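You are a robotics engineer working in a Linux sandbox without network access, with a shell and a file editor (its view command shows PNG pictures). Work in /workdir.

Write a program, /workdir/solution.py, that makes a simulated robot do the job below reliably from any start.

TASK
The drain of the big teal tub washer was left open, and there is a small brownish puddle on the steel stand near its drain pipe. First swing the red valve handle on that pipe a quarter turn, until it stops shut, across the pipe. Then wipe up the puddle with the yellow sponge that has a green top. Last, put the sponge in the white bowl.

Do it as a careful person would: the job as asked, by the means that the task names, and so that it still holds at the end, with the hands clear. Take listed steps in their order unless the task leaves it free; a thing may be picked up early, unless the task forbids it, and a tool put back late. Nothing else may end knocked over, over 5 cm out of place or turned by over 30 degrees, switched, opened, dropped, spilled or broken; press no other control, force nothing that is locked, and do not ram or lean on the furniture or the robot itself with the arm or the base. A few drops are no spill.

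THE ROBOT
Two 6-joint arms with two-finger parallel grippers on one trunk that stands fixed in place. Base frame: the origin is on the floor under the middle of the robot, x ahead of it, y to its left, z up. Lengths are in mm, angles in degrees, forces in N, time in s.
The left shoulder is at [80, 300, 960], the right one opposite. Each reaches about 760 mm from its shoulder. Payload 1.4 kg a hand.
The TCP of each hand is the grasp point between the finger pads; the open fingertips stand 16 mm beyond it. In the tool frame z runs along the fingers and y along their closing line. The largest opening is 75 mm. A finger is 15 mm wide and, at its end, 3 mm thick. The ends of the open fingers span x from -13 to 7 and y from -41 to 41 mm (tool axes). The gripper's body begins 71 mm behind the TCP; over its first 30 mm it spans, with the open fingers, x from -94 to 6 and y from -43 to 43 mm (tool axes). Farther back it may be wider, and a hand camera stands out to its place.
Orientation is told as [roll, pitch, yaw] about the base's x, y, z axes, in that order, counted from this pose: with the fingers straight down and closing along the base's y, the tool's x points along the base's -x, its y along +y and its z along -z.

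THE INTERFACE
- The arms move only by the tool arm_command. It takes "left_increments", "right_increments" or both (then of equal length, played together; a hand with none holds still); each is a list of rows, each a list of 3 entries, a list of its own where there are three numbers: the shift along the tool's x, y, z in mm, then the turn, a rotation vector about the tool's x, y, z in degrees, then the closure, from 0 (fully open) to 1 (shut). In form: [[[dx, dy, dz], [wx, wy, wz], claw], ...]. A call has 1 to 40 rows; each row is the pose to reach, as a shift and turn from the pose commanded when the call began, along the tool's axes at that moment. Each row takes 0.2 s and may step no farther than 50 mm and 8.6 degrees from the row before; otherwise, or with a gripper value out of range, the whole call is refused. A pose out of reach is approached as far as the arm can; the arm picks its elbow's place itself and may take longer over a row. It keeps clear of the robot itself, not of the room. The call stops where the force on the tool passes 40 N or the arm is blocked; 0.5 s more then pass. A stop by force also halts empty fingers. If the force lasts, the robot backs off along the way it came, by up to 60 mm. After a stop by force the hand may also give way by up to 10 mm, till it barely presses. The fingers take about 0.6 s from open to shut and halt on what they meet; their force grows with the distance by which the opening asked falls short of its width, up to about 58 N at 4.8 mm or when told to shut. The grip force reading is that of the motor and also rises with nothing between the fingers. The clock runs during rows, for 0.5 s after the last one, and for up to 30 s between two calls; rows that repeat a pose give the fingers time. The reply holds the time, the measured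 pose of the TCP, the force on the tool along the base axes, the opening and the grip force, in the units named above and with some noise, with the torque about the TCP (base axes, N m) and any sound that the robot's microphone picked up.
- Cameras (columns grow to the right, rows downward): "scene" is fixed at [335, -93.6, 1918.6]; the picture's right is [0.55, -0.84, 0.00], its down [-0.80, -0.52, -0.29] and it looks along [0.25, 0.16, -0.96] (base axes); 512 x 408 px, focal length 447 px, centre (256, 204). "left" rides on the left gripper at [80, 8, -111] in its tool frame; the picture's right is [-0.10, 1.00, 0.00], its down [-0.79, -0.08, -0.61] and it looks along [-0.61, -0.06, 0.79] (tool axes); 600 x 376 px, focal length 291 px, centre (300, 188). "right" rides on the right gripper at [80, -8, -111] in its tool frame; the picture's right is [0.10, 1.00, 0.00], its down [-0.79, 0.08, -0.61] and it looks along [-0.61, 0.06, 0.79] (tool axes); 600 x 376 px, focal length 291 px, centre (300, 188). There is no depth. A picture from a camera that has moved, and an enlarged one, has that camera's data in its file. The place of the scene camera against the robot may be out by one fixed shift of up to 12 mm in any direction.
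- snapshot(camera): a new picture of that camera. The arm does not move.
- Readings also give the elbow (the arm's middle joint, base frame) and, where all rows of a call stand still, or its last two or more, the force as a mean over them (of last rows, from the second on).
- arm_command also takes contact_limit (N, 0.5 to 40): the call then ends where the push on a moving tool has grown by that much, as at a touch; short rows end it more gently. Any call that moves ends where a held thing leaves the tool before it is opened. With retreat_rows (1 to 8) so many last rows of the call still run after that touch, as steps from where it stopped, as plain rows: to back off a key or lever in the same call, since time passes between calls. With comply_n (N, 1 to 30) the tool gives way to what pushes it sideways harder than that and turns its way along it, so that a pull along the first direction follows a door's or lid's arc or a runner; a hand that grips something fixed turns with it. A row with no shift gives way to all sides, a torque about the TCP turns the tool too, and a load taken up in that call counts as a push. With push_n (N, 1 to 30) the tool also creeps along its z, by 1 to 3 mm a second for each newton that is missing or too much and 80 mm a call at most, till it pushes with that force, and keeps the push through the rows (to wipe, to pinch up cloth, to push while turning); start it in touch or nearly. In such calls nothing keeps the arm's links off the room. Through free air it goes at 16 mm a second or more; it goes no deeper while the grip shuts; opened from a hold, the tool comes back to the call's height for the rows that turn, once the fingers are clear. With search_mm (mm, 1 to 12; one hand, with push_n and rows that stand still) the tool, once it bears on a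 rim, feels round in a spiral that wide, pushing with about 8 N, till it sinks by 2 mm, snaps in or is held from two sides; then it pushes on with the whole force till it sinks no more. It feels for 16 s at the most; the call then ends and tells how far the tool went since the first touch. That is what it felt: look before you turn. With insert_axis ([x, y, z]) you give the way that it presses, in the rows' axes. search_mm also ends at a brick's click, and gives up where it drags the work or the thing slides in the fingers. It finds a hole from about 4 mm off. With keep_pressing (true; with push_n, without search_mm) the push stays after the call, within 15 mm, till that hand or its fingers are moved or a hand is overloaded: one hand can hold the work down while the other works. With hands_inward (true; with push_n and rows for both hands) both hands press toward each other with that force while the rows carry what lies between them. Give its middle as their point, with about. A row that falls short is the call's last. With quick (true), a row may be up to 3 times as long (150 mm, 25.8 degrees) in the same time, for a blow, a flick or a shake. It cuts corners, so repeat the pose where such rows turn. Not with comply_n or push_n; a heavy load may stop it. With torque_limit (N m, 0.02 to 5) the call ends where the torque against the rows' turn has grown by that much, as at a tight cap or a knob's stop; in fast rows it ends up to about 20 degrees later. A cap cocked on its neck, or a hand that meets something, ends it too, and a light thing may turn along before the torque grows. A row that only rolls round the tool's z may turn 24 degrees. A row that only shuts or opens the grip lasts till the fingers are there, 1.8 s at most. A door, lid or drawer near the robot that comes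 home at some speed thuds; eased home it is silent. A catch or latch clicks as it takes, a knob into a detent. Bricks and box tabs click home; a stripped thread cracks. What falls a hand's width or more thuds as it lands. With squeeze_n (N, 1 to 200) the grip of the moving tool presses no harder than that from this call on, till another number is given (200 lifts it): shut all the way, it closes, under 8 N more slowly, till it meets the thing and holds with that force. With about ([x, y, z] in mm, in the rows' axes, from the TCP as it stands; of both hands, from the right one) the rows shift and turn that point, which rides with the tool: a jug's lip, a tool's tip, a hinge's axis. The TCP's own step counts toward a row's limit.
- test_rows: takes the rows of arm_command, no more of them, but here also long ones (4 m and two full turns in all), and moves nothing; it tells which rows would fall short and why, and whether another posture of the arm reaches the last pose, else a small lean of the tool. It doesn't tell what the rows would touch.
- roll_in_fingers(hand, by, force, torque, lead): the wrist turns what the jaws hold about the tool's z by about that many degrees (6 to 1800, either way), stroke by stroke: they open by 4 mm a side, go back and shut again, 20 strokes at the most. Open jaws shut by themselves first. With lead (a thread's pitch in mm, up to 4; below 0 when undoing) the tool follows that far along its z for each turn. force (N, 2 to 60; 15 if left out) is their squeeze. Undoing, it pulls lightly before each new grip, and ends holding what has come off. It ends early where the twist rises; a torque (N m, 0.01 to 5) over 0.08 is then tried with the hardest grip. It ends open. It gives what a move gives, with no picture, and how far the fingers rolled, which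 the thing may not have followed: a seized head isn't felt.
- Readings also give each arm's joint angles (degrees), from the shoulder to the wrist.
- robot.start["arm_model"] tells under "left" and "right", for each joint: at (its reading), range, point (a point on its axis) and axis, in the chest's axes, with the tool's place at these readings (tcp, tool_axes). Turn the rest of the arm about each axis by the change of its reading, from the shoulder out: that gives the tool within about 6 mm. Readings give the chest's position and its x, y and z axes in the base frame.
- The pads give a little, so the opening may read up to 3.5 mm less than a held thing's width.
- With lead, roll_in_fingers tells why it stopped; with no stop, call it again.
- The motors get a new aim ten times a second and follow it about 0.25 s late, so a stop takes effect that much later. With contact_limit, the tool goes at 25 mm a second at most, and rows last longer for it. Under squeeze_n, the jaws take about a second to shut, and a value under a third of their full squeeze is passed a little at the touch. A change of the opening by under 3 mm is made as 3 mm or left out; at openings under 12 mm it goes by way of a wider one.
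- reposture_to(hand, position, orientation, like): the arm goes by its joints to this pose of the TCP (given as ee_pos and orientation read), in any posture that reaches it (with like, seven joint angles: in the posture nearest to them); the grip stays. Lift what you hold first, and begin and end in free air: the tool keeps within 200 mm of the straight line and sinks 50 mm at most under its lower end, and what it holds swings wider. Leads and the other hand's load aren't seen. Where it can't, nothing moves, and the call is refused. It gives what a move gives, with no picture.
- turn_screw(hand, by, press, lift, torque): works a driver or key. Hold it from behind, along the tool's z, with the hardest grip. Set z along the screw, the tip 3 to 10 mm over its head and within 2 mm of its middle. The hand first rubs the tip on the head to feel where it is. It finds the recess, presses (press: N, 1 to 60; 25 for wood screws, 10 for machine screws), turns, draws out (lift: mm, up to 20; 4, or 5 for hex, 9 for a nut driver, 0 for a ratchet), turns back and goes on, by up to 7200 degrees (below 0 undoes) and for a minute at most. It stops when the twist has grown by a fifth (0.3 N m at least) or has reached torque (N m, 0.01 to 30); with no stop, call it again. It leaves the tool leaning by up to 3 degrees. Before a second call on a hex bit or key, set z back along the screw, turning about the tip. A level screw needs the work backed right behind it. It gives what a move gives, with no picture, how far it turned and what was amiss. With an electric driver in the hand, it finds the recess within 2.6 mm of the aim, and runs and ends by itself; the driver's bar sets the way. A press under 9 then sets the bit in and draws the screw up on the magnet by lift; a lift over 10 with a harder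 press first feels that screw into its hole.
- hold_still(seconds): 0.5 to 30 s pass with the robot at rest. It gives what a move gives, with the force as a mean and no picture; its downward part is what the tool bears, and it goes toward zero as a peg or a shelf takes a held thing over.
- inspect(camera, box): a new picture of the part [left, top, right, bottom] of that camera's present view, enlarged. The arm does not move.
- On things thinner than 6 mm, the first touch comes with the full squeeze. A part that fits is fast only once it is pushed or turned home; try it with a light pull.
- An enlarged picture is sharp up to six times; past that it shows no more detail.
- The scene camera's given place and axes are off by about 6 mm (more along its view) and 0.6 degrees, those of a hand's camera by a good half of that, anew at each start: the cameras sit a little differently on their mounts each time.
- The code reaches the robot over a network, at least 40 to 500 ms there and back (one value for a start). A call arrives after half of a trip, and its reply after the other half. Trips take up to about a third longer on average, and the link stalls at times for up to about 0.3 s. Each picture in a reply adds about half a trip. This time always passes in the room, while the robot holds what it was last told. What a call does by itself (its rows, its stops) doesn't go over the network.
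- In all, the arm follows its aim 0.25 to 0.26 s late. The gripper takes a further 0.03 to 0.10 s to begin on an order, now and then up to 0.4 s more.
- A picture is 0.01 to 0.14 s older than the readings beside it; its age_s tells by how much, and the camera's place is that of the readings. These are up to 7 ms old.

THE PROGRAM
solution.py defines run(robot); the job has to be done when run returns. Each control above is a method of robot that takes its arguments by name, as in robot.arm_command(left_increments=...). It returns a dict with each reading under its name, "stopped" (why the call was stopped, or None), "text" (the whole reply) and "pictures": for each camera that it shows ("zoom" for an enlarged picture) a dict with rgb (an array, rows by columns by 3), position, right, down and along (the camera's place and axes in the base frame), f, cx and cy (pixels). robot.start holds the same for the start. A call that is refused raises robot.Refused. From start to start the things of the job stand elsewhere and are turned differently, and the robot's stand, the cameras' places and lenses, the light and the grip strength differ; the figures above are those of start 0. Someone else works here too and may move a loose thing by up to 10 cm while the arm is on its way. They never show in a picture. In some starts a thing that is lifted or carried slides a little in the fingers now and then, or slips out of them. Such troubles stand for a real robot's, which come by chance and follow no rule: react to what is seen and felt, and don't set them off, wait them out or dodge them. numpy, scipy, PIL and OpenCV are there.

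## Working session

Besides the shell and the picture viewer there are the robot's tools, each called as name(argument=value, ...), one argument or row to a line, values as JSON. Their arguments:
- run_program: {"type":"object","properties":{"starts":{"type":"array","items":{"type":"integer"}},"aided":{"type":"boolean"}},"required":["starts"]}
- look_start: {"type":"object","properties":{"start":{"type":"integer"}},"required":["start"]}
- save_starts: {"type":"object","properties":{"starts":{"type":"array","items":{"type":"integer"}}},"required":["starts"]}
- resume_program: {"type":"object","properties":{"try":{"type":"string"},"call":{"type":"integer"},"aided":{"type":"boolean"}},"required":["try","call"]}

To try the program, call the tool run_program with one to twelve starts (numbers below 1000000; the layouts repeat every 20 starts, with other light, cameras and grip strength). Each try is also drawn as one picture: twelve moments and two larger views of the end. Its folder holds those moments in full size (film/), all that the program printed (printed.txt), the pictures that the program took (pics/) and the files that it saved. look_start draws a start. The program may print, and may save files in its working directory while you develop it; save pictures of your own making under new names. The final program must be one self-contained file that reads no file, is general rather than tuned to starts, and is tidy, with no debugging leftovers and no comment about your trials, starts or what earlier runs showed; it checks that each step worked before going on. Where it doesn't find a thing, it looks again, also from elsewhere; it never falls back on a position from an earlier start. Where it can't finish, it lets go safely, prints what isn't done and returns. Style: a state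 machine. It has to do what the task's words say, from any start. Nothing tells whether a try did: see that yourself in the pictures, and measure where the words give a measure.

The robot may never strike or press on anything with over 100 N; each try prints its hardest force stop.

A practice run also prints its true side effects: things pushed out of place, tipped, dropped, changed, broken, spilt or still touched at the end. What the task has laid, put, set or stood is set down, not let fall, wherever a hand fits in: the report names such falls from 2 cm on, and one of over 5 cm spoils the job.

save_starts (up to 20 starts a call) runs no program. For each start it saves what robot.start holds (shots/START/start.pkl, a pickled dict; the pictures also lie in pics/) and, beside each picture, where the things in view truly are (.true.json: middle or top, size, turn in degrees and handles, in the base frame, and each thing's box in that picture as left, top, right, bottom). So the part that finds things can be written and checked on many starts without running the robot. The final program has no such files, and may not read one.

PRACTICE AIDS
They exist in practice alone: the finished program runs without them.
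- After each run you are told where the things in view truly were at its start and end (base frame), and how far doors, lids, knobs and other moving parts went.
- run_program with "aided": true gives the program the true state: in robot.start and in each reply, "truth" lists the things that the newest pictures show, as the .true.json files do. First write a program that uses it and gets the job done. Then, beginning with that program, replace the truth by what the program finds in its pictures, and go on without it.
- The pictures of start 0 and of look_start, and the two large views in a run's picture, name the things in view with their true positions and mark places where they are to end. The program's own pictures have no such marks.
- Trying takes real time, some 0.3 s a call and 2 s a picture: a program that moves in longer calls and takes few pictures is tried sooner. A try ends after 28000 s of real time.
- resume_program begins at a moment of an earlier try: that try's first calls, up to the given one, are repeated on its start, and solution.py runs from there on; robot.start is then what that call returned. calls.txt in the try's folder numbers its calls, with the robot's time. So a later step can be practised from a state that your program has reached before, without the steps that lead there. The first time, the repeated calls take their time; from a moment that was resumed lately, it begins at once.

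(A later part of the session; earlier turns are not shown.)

View /workdir/pics/m0.png

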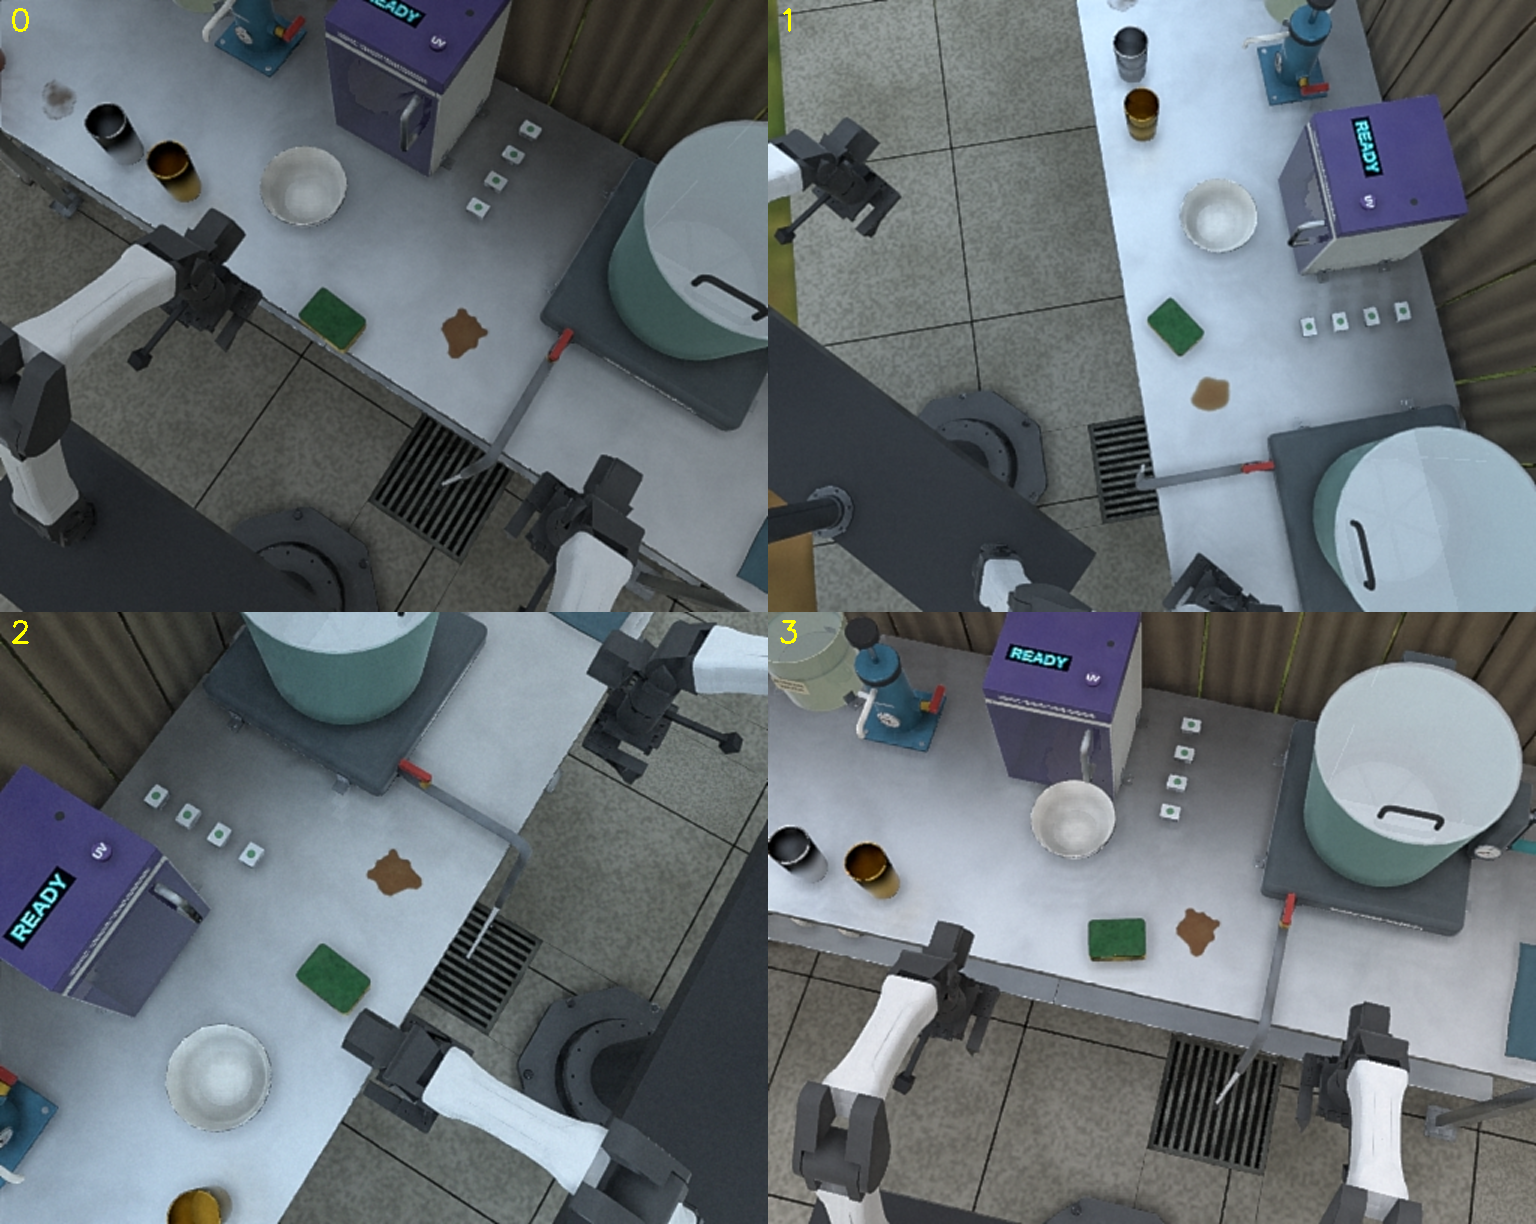

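View /workdir/pics/m1.png

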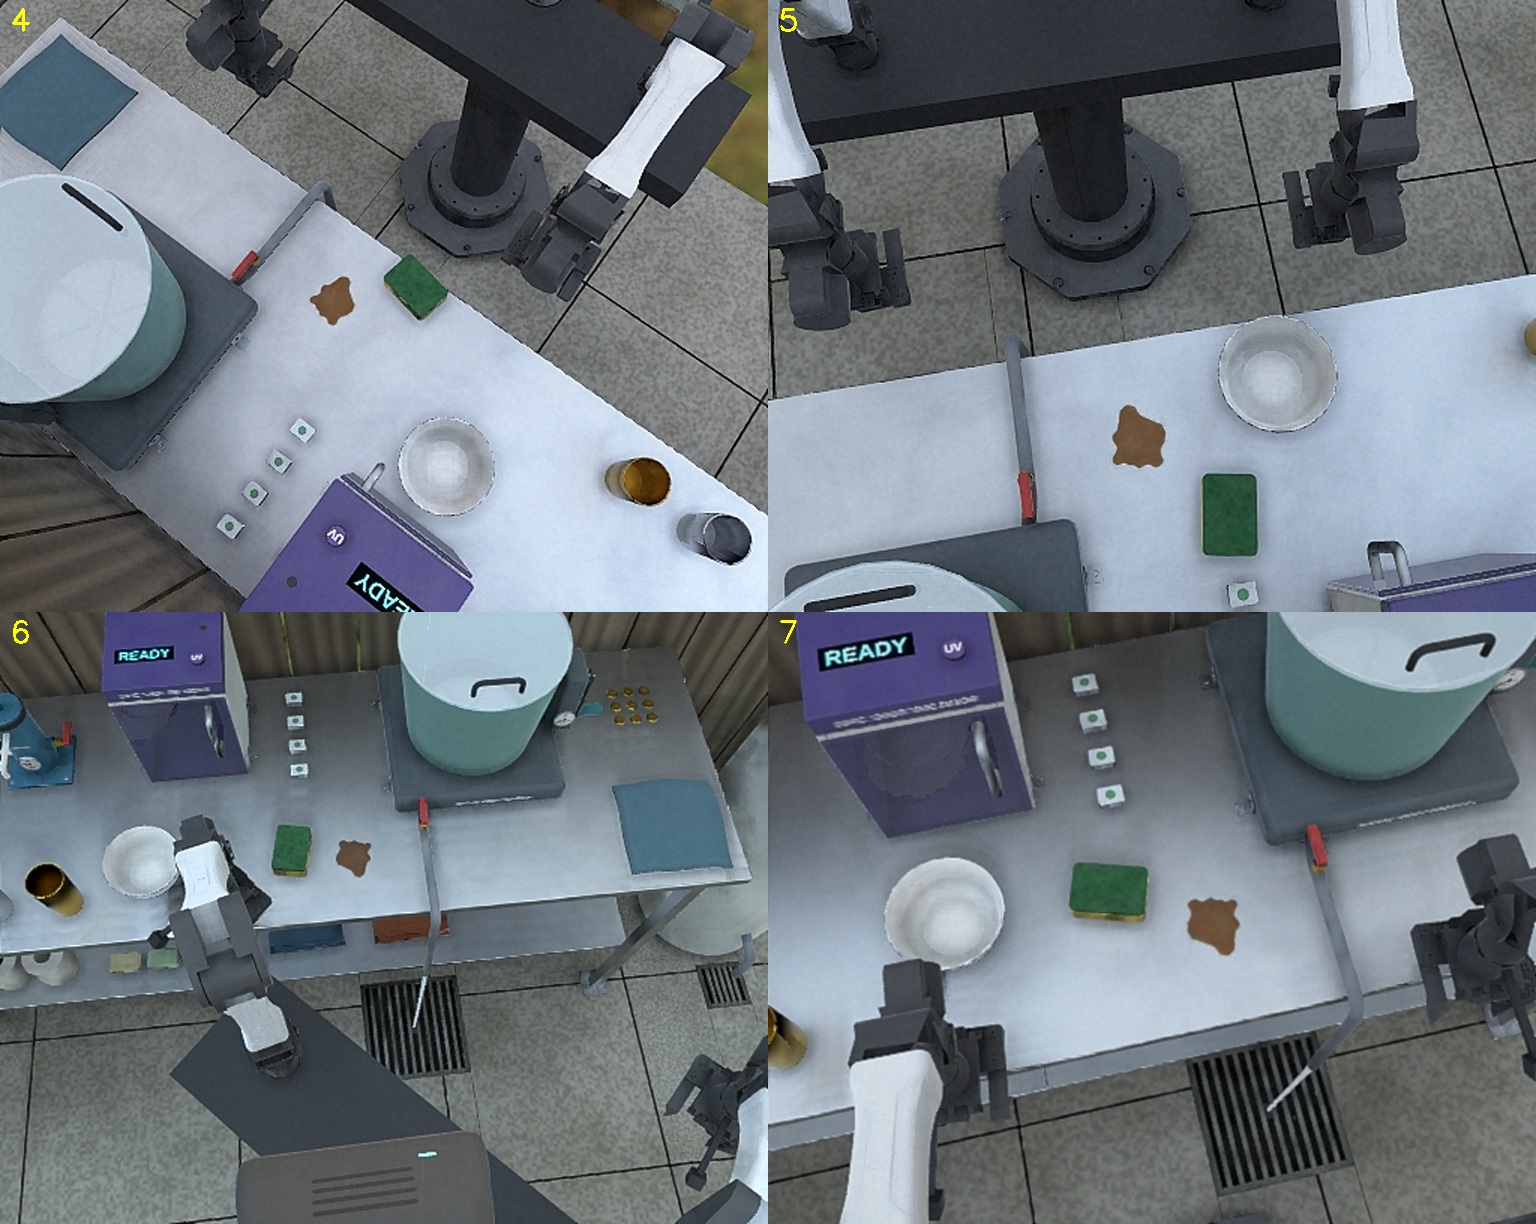

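View /workdir/pics/m2.png

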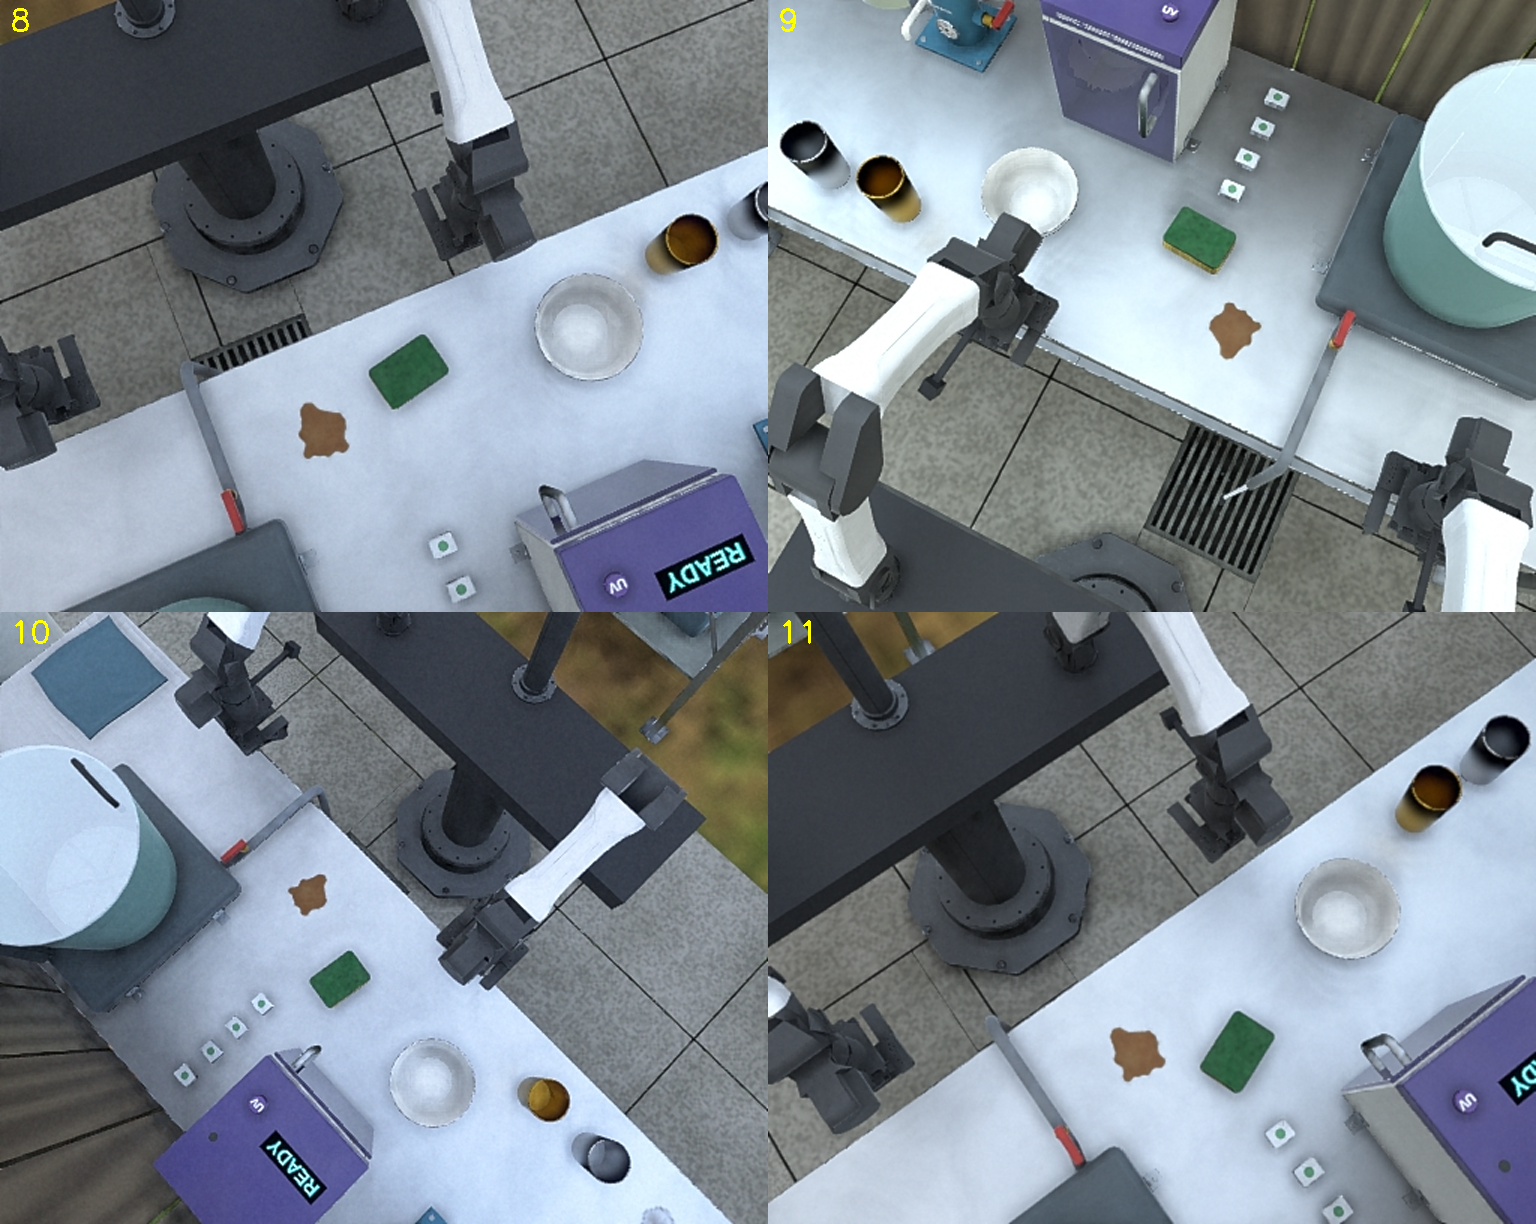

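View /workdir/pics/m3.png

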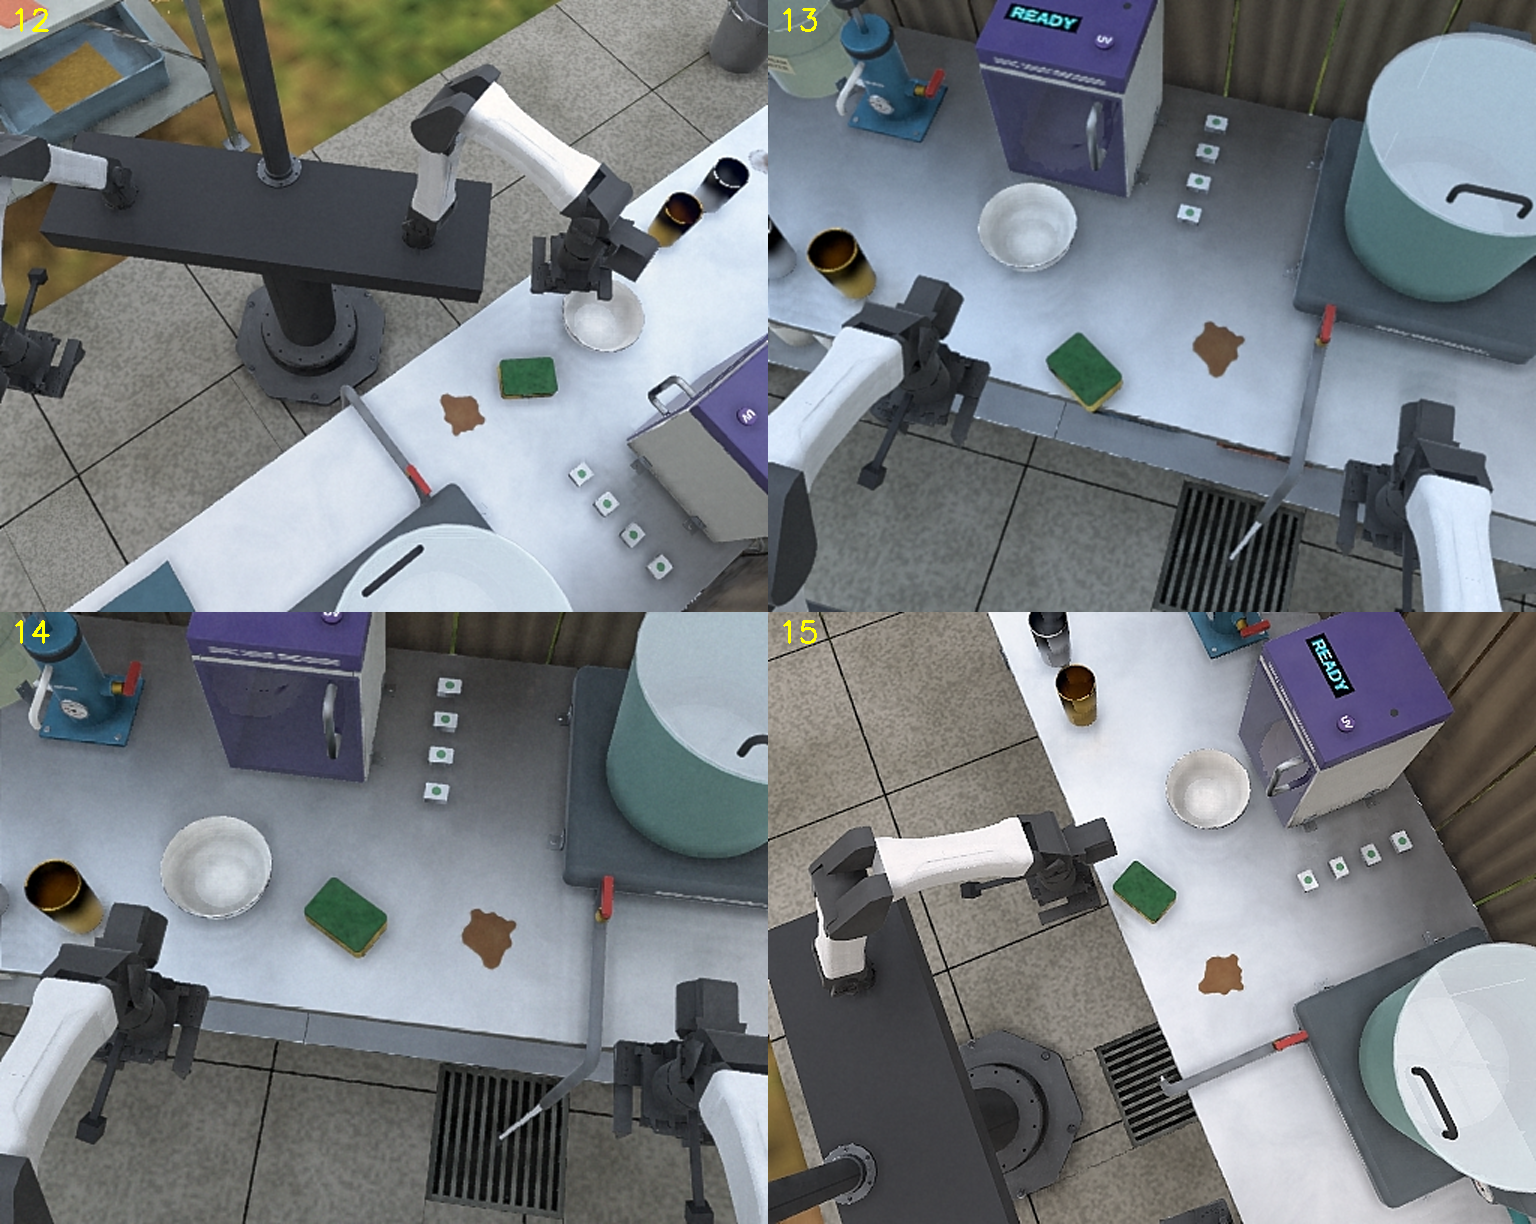

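View /workdir/pics/m4.png

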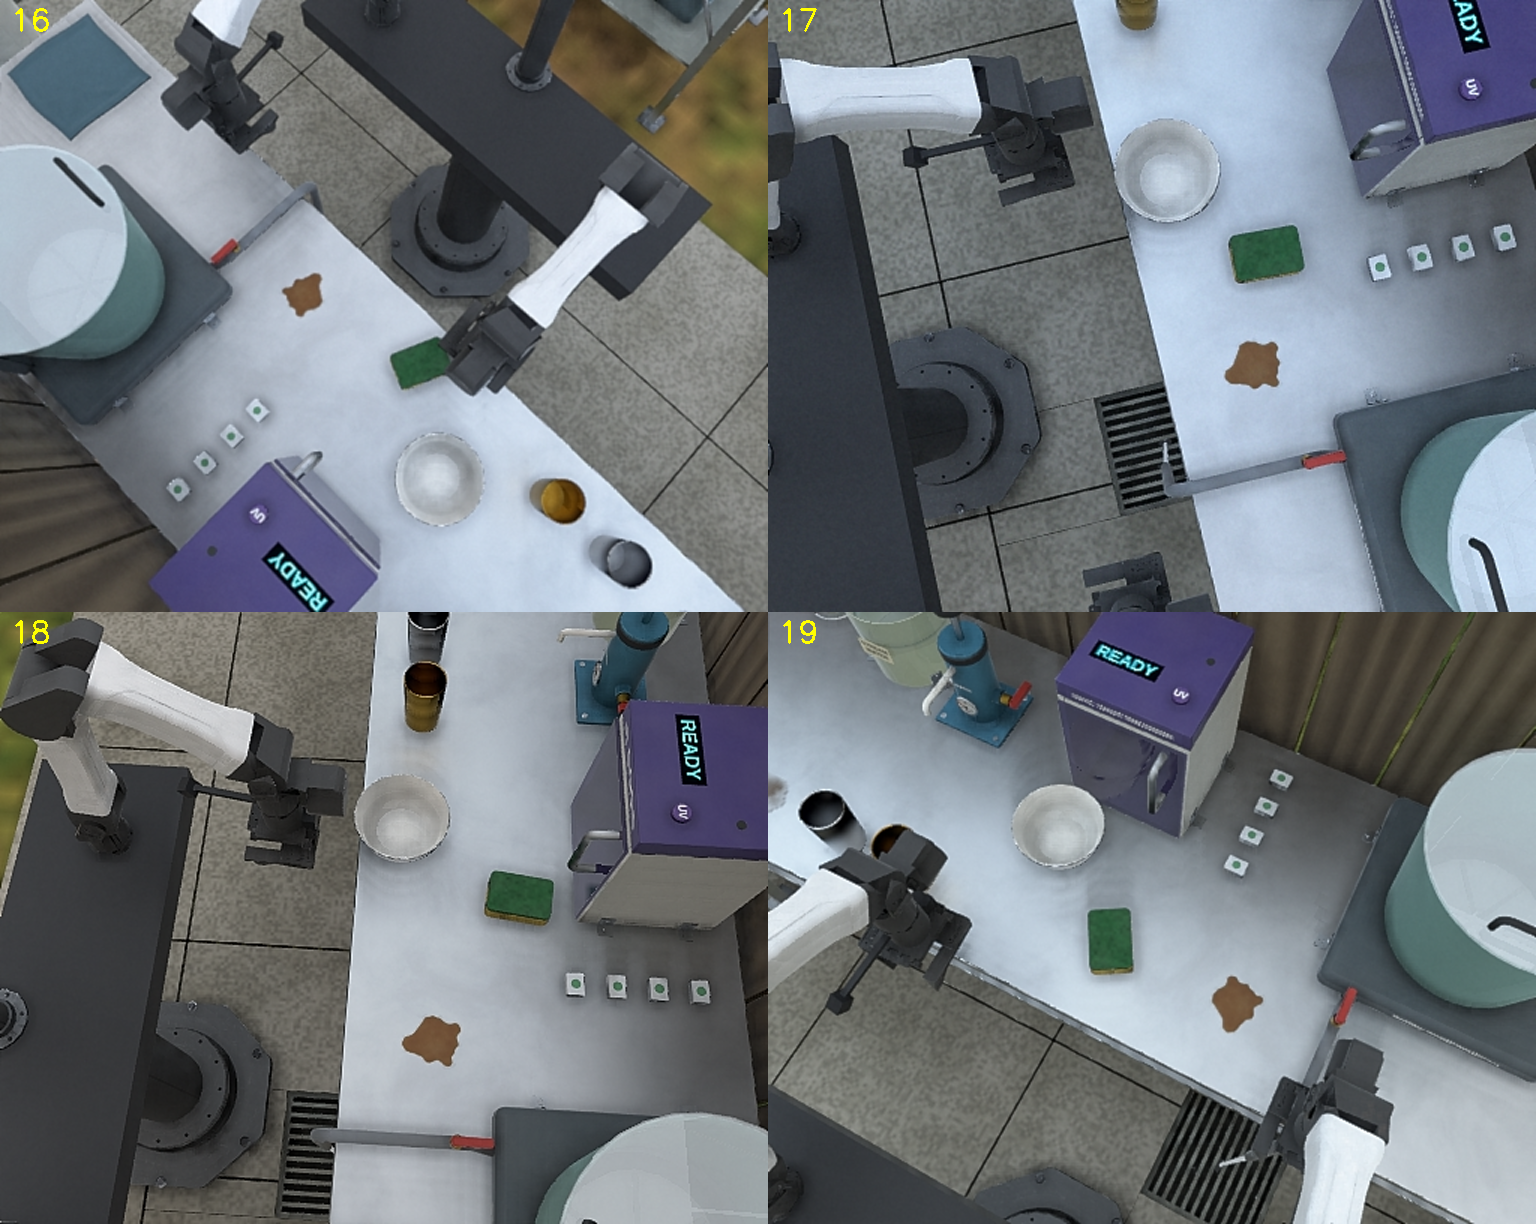

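```bash
cd /workdir; python3 -c "
import pickle,json,numpy as np
for s in range(20):
    d=pickle.load(open(f'shots/{s}/start.pkl','rb'))
    t=json.load(open(f'shots/{s}/pics/000_scene.true.json'))['things']
    T={x['name']:x for x in t}
    v=T['washer drain valve'];sp=T['sponge'];b=T['enamel bowl']
    h=np.array(v['handles'][0])-v['pivot']
    c=np.array(sp['corners'])
    e1=c[1]-c[0];e2=c[2]-c[1]
    if np.hypot(*e1[:2])<np.hypot(*e2[:2]): e1,e2=e2,e1
    print(s,'piv',v['pivot'],'ang %.0f'%np.degrees(np.arctan2(h[1],h[0])),v['now'],'sp',sp['centre'],'%.0fx%.0f'%(np.hypot(*e1[:2]),np.hypot(*e2[:2])),'%.0f'%(np.degrees(np.arctan2(e1[1],e1[0]))%180),sp['top_z'],'bowl',b['centre'],b['size'],b['foot_top_z'])
    print('     ',d['left_ee_pos'],d['right_ee_pos'],d['chest position'],d['pictures']['scene']['position'],d['pictures']['scene']['f'],d['pictures']['left']['f'],d['pictures']['scene']['rgb'].shape, [n for n in T if n not in ('washer drain valve','sponge','enamel bowl')])
"
```

```text
0 piv [660.0, -180.0, 901.0] ang 0 90.0 sp [529.0, 144.0, 878.0] 89x60 85 894.0 bowl [687.0, 308.0, 890.0] [144.0, 140.0, 56.0] [862.0, 918.0]
      [397.2, 298.9, 885.5] [398.1, -300.3, 884.1] [0.1, 0.1, 960.2] [ 335.   -93.6 1918.6] 447.2 290.7 (408, 512, 3) ['steel beaker', 'blue flannel']
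1 piv [445.0, -559.0, 901.0] ang -44 90.0 sp [583.0, -314.0, 878.0] 90x60 78 894.0 bowl [797.0, -261.0, 890.0] [144.0, 140.0, 56.0] [862.0, 918.0]
      [396.5, 300.1, 887.1] [191.7, -628.0, 889.9] [-0.2, -0.2, 960.0] [ 391.7 -389.7 2071.5] 438.3 290.7 (408, 512, 3) ['washer lid']
2 piv [660.0, -80.0, 901.0] ang 0 90.0 sp [617.0, 246.0, 878.0] 90x59 174 894.0 bowl [672.0, 446.0, 890.0] [144.0, 140.0, 56.0] [862.0, 918.0]
      [398.8, 297.4, 884.7] [396.8, -303.0, 884.3] [0.1, -0.1, 959.9] [ 467.9  356.8 1950.1] 491.0 290.7 (408, 512, 3) ['blue flannel', 'steel beaker', 'steriliser door']
3 piv [710.0, -180.0, 901.0] ang 0 90.0 sp [628.0, 84.0, 878.0] 90x59 105 894.0 bowl [810.0, 204.0, 890.0] [144.0, 140.0, 56.0] [862.0, 918.0]
      [398.2, 301.5, 885.0] [398.9, -303.0, 887.1] [-0.1, -0.1, 960.0] [ 228.4  -50.7 2196.8] 560.5 290.7 (408, 512, 3) ['steel beaker']
4 piv [710.0, -80.0, 901.0] ang 0 90.0 sp [584.0, 156.0, 878.0] 91x60 79 894.0 bowl [790.0, 362.0, 890.0] [144.0, 140.0, 56.0] [862.0, 918.0]
      [393.0, 300.2, 889.5] [396.5, -300.9, 884.2] [-0.1, -0.1, 960.1] [ 841.   283.7 1922.1] 434.2 290.7 (408, 512, 3) ['steel beaker', 'blue flannel']
5 piv [710.0, -130.0, 901.0] ang 0 90.0 sp [788.0, 101.0, 878.0] 90x60 169 894.0 bowl [635.0, 188.0, 890.0] [144.0, 140.0, 56.0] [862.0, 918.0]
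      [398.1, 303.0, 885.4] [396.0, -303.1, 884.5] [-0.0, 0.0, 960.0] [ 807.7    4.4 1886.5] 552.2 290.7 (408, 512, 3) ['steel beaker', 'blue flannel']
6 piv [559.0, 375.0, 901.0] ang 45 90.0 sp [368.0, 545.0, 878.0] 89x60 34 894.0 bowl [168.0, 730.0, 890.0] [144.0, 140.0, 56.0] [862.0, 918.0]
      [159.7, 541.1, 886.2] [394.8, -300.3, 885.0] [0.0, 0.1, 960.0] [  -3.5   30.7 2041.9] 454.8 290.7 (408, 512, 3) ['steel beaker', 'steriliser door', 'washing tablet']
7 piv [610.0, -180.0, 901.0] ang 0 90.0 sp [643.0, 79.0, 878.0] 90x61 73 894.0 bowl [645.0, 278.0, 890.0] [144.0, 140.0, 56.0] [862.0, 918.0]
      [397.6, 297.7, 885.2] [396.8, -301.8, 884.5] [-0.0, 0.1, 960.0] [ 255.1  106.5 1843.2] 554.2 290.7 (408, 512, 3) ['steel beaker', 'steriliser door', 'blue flannel']
8 piv [660.0, -130.0, 901.0] ang 0 90.0 sp [601.0, 148.0, 878.0] 90x59 102 894.0 bowl [641.0, 391.0, 890.0] [144.0, 140.0, 56.0] [862.0, 918.0]
      [396.7, 301.5, 884.5] [397.6, -300.6, 884.5] [0.1, 0.0, 960.0] [ 659.6   77.8 1951.8] 525.0 290.7 (408, 512, 3) ['steel beaker', 'blue flannel', 'steriliser door']
9 piv [610.0, -130.0, 901.0] ang 0 90.0 sp [680.0, 110.0, 878.0] 90x59 84 894.0 bowl [628.0, 364.0, 890.0] [144.0, 140.0, 56.0] [862.0, 918.0]
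      [397.3, 302.7, 885.8] [399.2, -302.9, 884.6] [-0.2, 0.1, 959.8] [ 277.8   -6.7 1894.2] 488.7 290.7 (408, 512, 3) ['steel beaker', 'blue flannel', 'steriliser door', 'washing tablet']
10 piv [610.0, -130.0, 901.0] ang 0 90.0 sp [648.0, 167.0, 878.0] 90x59 173 894.0 bowl [655.0, 406.0, 890.0] [144.0, 140.0, 56.0] [862.0, 918.0]
      [394.0, 299.8, 891.5] [397.2, -297.8, 884.4] [0.1, 0.0, 960.1] [ 657.1  289.2 1938.5] 390.3 290.7 (408, 512, 3) ['steel beaker', 'blue flannel', 'steriliser door', 'washing tablet']
11 piv [660.0, -130.0, 901.0] ang 0 90.0 sp [711.0, 119.0, 878.0] 90x60 110 894.0 bowl [646.0, 357.0, 890.0] [144.0, 140.0, 56.0] [862.0, 918.0]
      [397.0, 299.7, 885.5] [393.7, -298.0, 884.3] [0.1, 0.0, 960.0] [ 722.4  -22.  1927.7] 512.4 290.7 (408, 512, 3) ['steel beaker', 'blue flannel', 'steriliser door']
12 piv [523.0, 339.0, 901.0] ang 45 90.0 sp [330.0, 522.0, 878.0] 90x60 102 894.0 bowl [203.0, 641.0, 890.0] [144.0, 140.0, 56.0] [862.0, 918.0]
      [159.5, 540.8, 990.8] [397.7, -300.5, 884.7] [0.3, -0.2, 959.9] [ 702.1  303.8 1988.5] 438.5 290.7 (408, 512, 3) ['steel beaker', 'steriliser door', 'washing tablet', 'steriliser key']
13 piv [660.0, -180.0, 901.0] ang 0 90.0 sp [539.0, 128.0, 878.0] 90x60 59 894.0 bowl [723.0, 270.0, 890.0] [144.0, 140.0, 56.0] [862.0, 918.0]
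      [397.6, 297.5, 885.2] [398.5, -299.5, 884.3] [0.2, -0.1, 959.9] [ 209.9  -59.5 1871.4] 508.5 290.7 (408, 512, 3) ['steel beaker', 'blue flannel']
14 piv [660.0, -230.0, 901.0] ang 0 90.0 sp [625.0, 97.0, 878.0] 90x59 60 894.0 bowl [660.0, 270.0, 890.0] [144.0, 140.0, 56.0] [862.0, 918.0]
      [397.5, 301.8, 885.0] [396.9, -303.2, 884.5] [0.1, -0.1, 959.9] [ 255.6   -6.4 1850.6] 531.1 290.7 (408, 512, 3) ['steel beaker']
15 piv [660.0, -80.0, 901.0] ang 0 90.0 sp [564.0, 238.0, 878.0] 90x59 117 894.0 bowl [730.0, 355.0, 890.0] [144.0, 140.0, 56.0] [862.0, 918.0]
      [397.3, 298.6, 885.0] [393.7, -301.5, 884.7] [-0.1, -0.1, 960.2] [ 476.8  -34.5 1962.7] 442.9 290.7 (408, 512, 3) ['steel beaker', 'blue flannel']
16 piv [610.0, -130.0, 901.0] ang 0 90.0 sp [527.0, 245.0, 878.0] 90x60 156 894.0 bowl [646.0, 396.0, 890.0] [144.0, 140.0, 56.0] [862.0, 918.0]
      [397.6, 300.5, 885.0] [397.8, -300.8, 884.4] [0.1, 0.1, 959.8] [ 677.8  284.3 1933.2] 407.1 290.7 (408, 512, 3) ['steel beaker', 'blue flannel', 'steriliser door', 'washing tablet']
17 piv [710.0, -180.0, 901.0] ang 0 90.0 sp [730.0, 104.0, 878.0] 90x60 176 894.0 bowl [622.0, 243.0, 890.0] [144.0, 140.0, 56.0] [862.0, 918.0]
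      [398.3, 300.8, 886.0] [399.1, -301.4, 885.0] [0.2, 0.1, 959.9] [ 542.5  -40.8 1897.5] 494.6 290.7 (408, 512, 3) ['steel beaker']
18 piv [610.0, -130.0, 901.0] ang 0 90.0 sp [698.0, 227.0, 878.0] 90x59 173 894.0 bowl [516.0, 334.0, 890.0] [144.0, 140.0, 56.0] [862.0, 918.0]
      [305.5, 299.6, 884.9] [398.2, -300.4, 884.7] [-0.1, 0.0, 959.9] [ 512.5 -189.7 1877.4] 475.0 290.7 (408, 512, 3) ['steel beaker', 'blue flannel']
19 piv [610.0, -280.0, 901.0] ang 0 90.0 sp [576.0, 66.0, 878.0] 90x61 31 894.0 bowl [697.0, 221.0, 890.0] [144.0, 140.0, 56.0] [862.0, 918.0]
      [397.4, 298.8, 884.8] [399.1, -301.4, 884.4] [-0.2, 0.1, 959.9] [ 302.  -147.  1848.2] 459.0 290.7 (408, 512, 3) ['steel beaker', 'steriliser door']
```

```bash
mkdir -p /workdir/dev; cd /workdir; cat > dev/base.py <<'EOF'
import numpy as np, cv2, pickle, json
from scipy.spatial.transform import Rotation as Rot
R0=np.diag([-1.,1,-1])
def rpy2R(o): return Rot.from_euler('xyz',o,degrees=True).as_matrix()@R0
def R2rpy(R): return Rot.from_matrix(R@R0.T).as_euler('xyz',degrees=True)
def toolR(yaw,tilt,roll=0):
    return Rot.from_euler('z',yaw,degrees=True).as_matrix()@Rot.from_euler('y',-tilt,degrees=True).as_matrix()@R0@Rot.from_euler('z',roll,degrees=True).as_matrix()
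def proj(c,P):
    d=np.asarray(P,float)-c['position']
    z=d@c['along']
    return np.stack([c['cx']+c['f']*(d@c['right'])/z,c['cy']+c['f']*(d@c['down'])/z],-1)
class Arm:
    def __init__(s,robot,side):
        s.robot=robot;s.side=side;s.upd(robot.start);s.claw=0
    def upd(s,r):
        s.r=r;s.p=np.array(r[s.side+'_ee_pos']);s.R=rpy2R(r[s.side+'_orientation']);s.F=np.array(r[s.side+'_wrist_force'])
    def move(s,p,R=None,claw=None,step=30,astep=6,hold=0,**kw):
        if R is None:R=s.R
        if claw is not None:s.claw=claw
        d=s.R.T@(np.array(p,float)-s.p);w=Rot.from_matrix(s.R.T@R).as_rotvec(degrees=True)
        n=int(max(1,np.ceil(np.linalg.norm(d)/step),np.ceil(np.linalg.norm(w)/astep)))
        rows=[[list(d*(i+1)/n),list(w*(i+1)/n),s.claw] for i in range(n)]
        rows+=[rows[-1]]*hold
        r=s.robot.arm_command(**{s.side+'_increments':rows},**kw)
        s.upd(r)
        print(s.side,'t',r['t'],'to',np.round(p),'at',s.p,'dR',np.round(Rot.from_matrix(R@s.R.T).as_rotvec(degrees=True),1),'F',s.F,'w',r[s.side+'_grip_width'],'q',r[s.side+'_joint angles'],r['stopped'],list(r.get('pictures',{})))
        return r
def zoom(robot,P,half=40):
    c=robot.start['pictures']['scene'];u=proj(c,P)
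    b=[int(max(0,u[0]-half)),int(max(0,u[1]-half)),int(min(512,u[0]+half)),int(min(408,u[1]+half))]
    return robot.inspect(camera='scene',box=b)
def thing(r,n):
    t=r['truth']; t=t['things'] if isinstance(t,dict) else t
    return [x for x in t if x['name']==n][0]
EOF
cat > dev/e1.py <<'EOF'
def run(robot):
    print(type(robot.start['truth']), robot.start['truth'])
    v=thing(robot.start,'washer drain valve')
    r=zoom(robot,v['pivot'],40); print(r['text'], {k:x for k,x in r['pictures']['zoom'].items() if k!='rgb'}, r['pictures']['zoom']['rgb'].shape)
    L=Arm(robot,'left');R=Arm(robot,'right')
    r=L.move(L.p+[0,0,150]); print(r['text'])
    L.move([450,150,1080],toolR(-20,0))
    r=robot.snapshot(camera='left');print(r['text'],r.keys())
    L.move([560,150,1080],toolR(-20,80))
    zoom(robot,[450,190,1080],90)
    L.move([560,150,1080],toolR(-20,80,90))
    zoom(robot,[450,190,1080],90)
    L.move([560,150,1080],toolR(-20,80,-90),claw=1)
    zoom(robot,[450,190,1080],90)
    R.move(R.p+[0,0,150])
    R.move([520,-220,1000],toolR(12,15))
    robot.snapshot(camera='right')
    R.move([620,-200,970],toolR(12,40))
    robot.snapshot(camera='right')
EOF
cat dev/base.py dev/e1.py > solution.py
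```

```text
(no output)
```

run_program(
  starts=[0],
  aided=true,
)

```text
start 0: the program ran to its end; ended at 24 s after 15 calls; force stops 0; side effects: sponge was laid on the spill, not wiped over it; picture: runs/002_start0/film.png
truly, at the start (base frame, mm): washer drain valve middle [673.0, -180.0, 919.0], turned to 90.0 degrees (shut 0.0, open 90.0); sponge middle [529.0, 144.0, 878.0]; enamel bowl middle [687.0, 308.0, 890.0], turned -119.0 degrees; steel beaker middle [590.0, 500.0, 912.0], turned -180.0 degrees; steel beaker middle [590.0, 630.0, 912.0], turned -90.0 degrees; blue flannel middle [633.0, -672.0, 865.0], its own corners [[533.0, -568.0, 865.0], [527.0, -765.0, 865.0], [726.0, -772.0, 865.0], [731.0, -575.0, 865.0]], 100% lying open
truly, at the end (base frame, mm): washer drain valve middle [673.0, -180.0, 919.0], turned to 90.0 degrees (shut 0.0, open 90.0); sponge middle [529.0, 144.0, 878.0]; enamel bowl middle [687.0, 308.0, 890.0], turned -119.0 degrees; steriliser door middle [834.0, 245.0, 987.0], turned to 0.0 degrees (shut 0.0, open 105.0); washer lid middle [877.0, -300.0, 1139.0], turned to -0.0 degrees (shut 0.0, open 92.0); steriliser key middle [890.0, 190.0, 1134.0], slid to -0.0 (shut 0.0, open 3.0); washing tablet middle [830.0, 50.0, 869.0], turned -90.0 degrees; washing tablet middle [890.0, 50.0, 869.0], turned -90.0 degrees; steel beaker middle [590.0, 500.0, 912.0], turned -180.0 degrees; washing tablet middle [950.0, 50.0, 869.0], turned -90.0 degrees
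truly, parts that move: washer drain valve turns from 0 (shut) to 90 (open) degrees: 90 at the start, 90 to 90 on the way, 90 at the end; steriliser door turns from 0 (shut) to 105 (open) degrees: 0 at the start, 0 to 0 on the way, 0 at the end; steriliser key slides from 0 (shut) to 3 (open) mm: -0 at the start, -0 to -0 on the way, -0 at the end; washer lid turns from 0 (shut) to 92 (open) degrees: -0 at the start, -0 to -0 on the way, -0 at the end; washer crank turns from 0 (shut) to 360 (open) degrees: 0 at the start, 0 to 0 on the way, 0 at the end
an f, cx and cy of its own {'position': array([ 335. ,  -93.6, 1918.6]), 'right': array([ 0.5463, -0.8376,  0.    ]), 'down': array([-0.8008, -0.5223, -0.2932]), 'along': array([ 0.2456,  0.1602, -0.956 ]), 'f': 2280.5, 'cx': -289.7, 'cy': 25.5, 'age_s': 0.074} (408, 512, 3)
left t 2.1 to [ 397.  299. 1036.] at [ 395.3  299.3 1007.5] dR [-0.  -0.4  0. ] F [-2.5  0.8 -2.3] w 75.0 q [0.0, 25.3, 0.0, 67.2, 87.7, 89.6, -0.3] None []
t: 2.1
left_ee_pos: [395.3, 299.3, 1007.5]
left_orientation: [-0.4, 0.3, -0.2]
left_wrist_force: [-2.5, 0.8, -2.3]
left_wrist_torque: [-0.01, -0.07, 0.0]
left_grip_width: 75.0
left_finger_force: 0.1
left_joint angles: [0.0, 25.3, 0.0, 67.2, 87.7, 89.6, -0.3]
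left_elbow: [193.0, 300.1, 1199.1]
left hand out of reach, approached as far as the arm can: row 6 (row 6: joint 4 at its end (1 is at the shoulder); short by 25.0 mm and 0.0 degrees)
right_ee_pos: [398.2, -300.4, 884.1]
right_orientation: [0.5, -0.2, 0.1]
right_wrist_force: [0.1, 0.1, 0.0]
right_wrist_torque: [-0.01, -0.04, -0.03]
right_grip_width: 75.0
right_finger_force: 0.0
right_joint angles: [-0.3, 26.8, 0.0, 93.2, 59.7, 89.5, -0.4]
right_elbow: [199.1, -301.0, 1196.0]
left joints allow a turn about the tool's z of: [120.0, -120.0]
chest position: [0.1, 0.1, 960.2]
chest axes: [[1.0, 0.0, 0.0], [0.0, 1.0, 0.0], [0.0, 0.0, 1.0]]
left t 3.0 to [ 450  150 1080] at [ 396.2  297.  1008.6] dR [  0.5  -0.1 -19.4] F [-3.   1.  -1.8] w 75.0 q [0.3, 25.3, 0.0, 66.9, 87.7, 89.5, -0.3] None []
taken dict_keys(['stopped', 'text', 'taken', 'truth', 'pictures'])
left t 6.9 to [ 560  150 1080] at [ 559.1  148.3 1089.5] dR [ 0.1  1.  -0.3] F [ 3.5 -0.2  4. ] w 75.0 q [15.8, 5.4, 0.0, 110.3, -16.6, 86.1, -0.9] None []
left t 10.9 to [ 560  150 1080] at [ 561.3  148.7 1079.3] dR [ 0.1 -0.3  0.5] F [-0.3  0.5  0.6] w 75.0 q [22.1, 7.5, 0.0, 119.5, -26.8, 91.6, -89.5] None []
left t 17.8 to [ 560  150 1080] at [ 559.2  148.1 1080.6] dR [-0.2  0.2  0. ] F [ 1.3 -1.   2.6] w 0.0 q [8.6, 8.6, 0.0, 118.3, -26.8, 78.9, 87.7] None []
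right t 19.8 to [ 398. -300. 1034.] at [ 398.  -300.2 1010.5] dR [-0.   0.4 -0. ] F [-4.1 -0.3 -2.5] w 75.0 q [-0.2, 25.3, 0.0, 66.5, 87.7, 89.5, -0.4] None []
right t 21.5 to [ 520 -220 1000] at [ 520.5 -221.1 1002.1] dR [-0.2  0.5  0.8] F [-10.   -2.9  -4. ] w 75.0 q [9.7, 48.9, 0.0, 28.5, 87.1, 89.5, -1.4] None []
right t 23.4 to [ 620 -200  970] at [ 618.5 -198.8  961.3] dR [ 0.7 -1.6 -0.1] F [6.3 0.6 0.8] w 75.0 q [10.1, 43.7, 0.0, 54.0, 44.0, 88.9, -1.9] None []
```

```bash
cd /workdir/runs/002_start0; ls . pics film; head -c 1500 printed.txt | tail -c 300; cat calls.txt | cut -c1-200; cat > /workdir/dev/mont.py <<'EOF'
import sys,cv2,numpy as np,os
out=sys.argv[1];cols=int(sys.argv[2]);W=int(sys.argv[3]);fs=sys.argv[4:]
ims=[]
for f in fs:
    im=cv2.imread(f);h=int(im.shape[0]*W/im.shape[1]);im=cv2.resize(im,(W,h),interpolation=cv2.INTER_CUBIC if W>im.shape[1] else cv2.INTER_AREA)
    cv2.putText(im,os.path.basename(f)[:-4],(4,14),0,.45,(0,255,255),1);ims.append(im)
rows=[]
for i in range(0,len(ims),cols):
    r=ims[i:i+cols];H=max(x.shape[0] for x in r)
    r=[np.pad(x,((0,H-x.shape[0]),(0,0),(0,0))) for x in r]+[np.zeros((H,W,3),np.uint8)]*(cols-len(r))
    rows.append(np.hstack(r))
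cv2.imwrite(out,np.vstack(rows))
EOF
python3 /workdir/dev/mont.py /workdir/pics/a.png 3 520 pics/*zoom*.png $(ls pics/*left.png pics/*right.png | grep -v 000_)
```

```text
.:
calls.txt
film
film.png
pics
printed.txt
solution.py

film:
00_0s.png
01_0s.png
02_7s.png
03_7s.png
04_7s.png
05_18s.png
06_18s.png
07_23s.png
08_23s.png
09_23s.png
10_24s.png
11_24s.png

pics:
000_left.json
000_left.png
000_right.json
000_right.png
000_scene.json
000_scene.png
001_zoom.json
001_zoom.png
004_left.json
004_left.png
007_zoom.json
007_zoom.png
009_zoom.json
009_zoom.png
012_zoom.json
012_zoom.png
015_right.json
015_right.png
018_right.json
018_right.png
{'position': array([ 335. ,  -93.6, 1918.6]), 'right': array([ 0.5463, -0.8376,  0.    ]), 'down': array([-0.8008, -0.5223, -0.2932]), 'along': array([ 0.2456,  0.1602, -0.956 ]), 'f': 2280.5, 'cx': -289.7, 'cy': 25.5, 'age_s': 0.074} (408, 512, 3)
left t 2.1 to [ 397.  299. 1036.] at [ 395.3  299.31 0.1 s inspect
2 2.1 s arm_command
3 3.0 s arm_command
4 3.1 s snapshot
5 6.9 s arm_command
6 7.1 s inspect
7 10.9 s arm_command
8 11.1 s inspect
9 17.8 s arm_command
10 18.0 s inspect
11 19.8 s arm_command
12 21.5 s arm_command
13 21.6 s snapshot
14 23.4 s arm_command
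15 23.5 s snapshot
```

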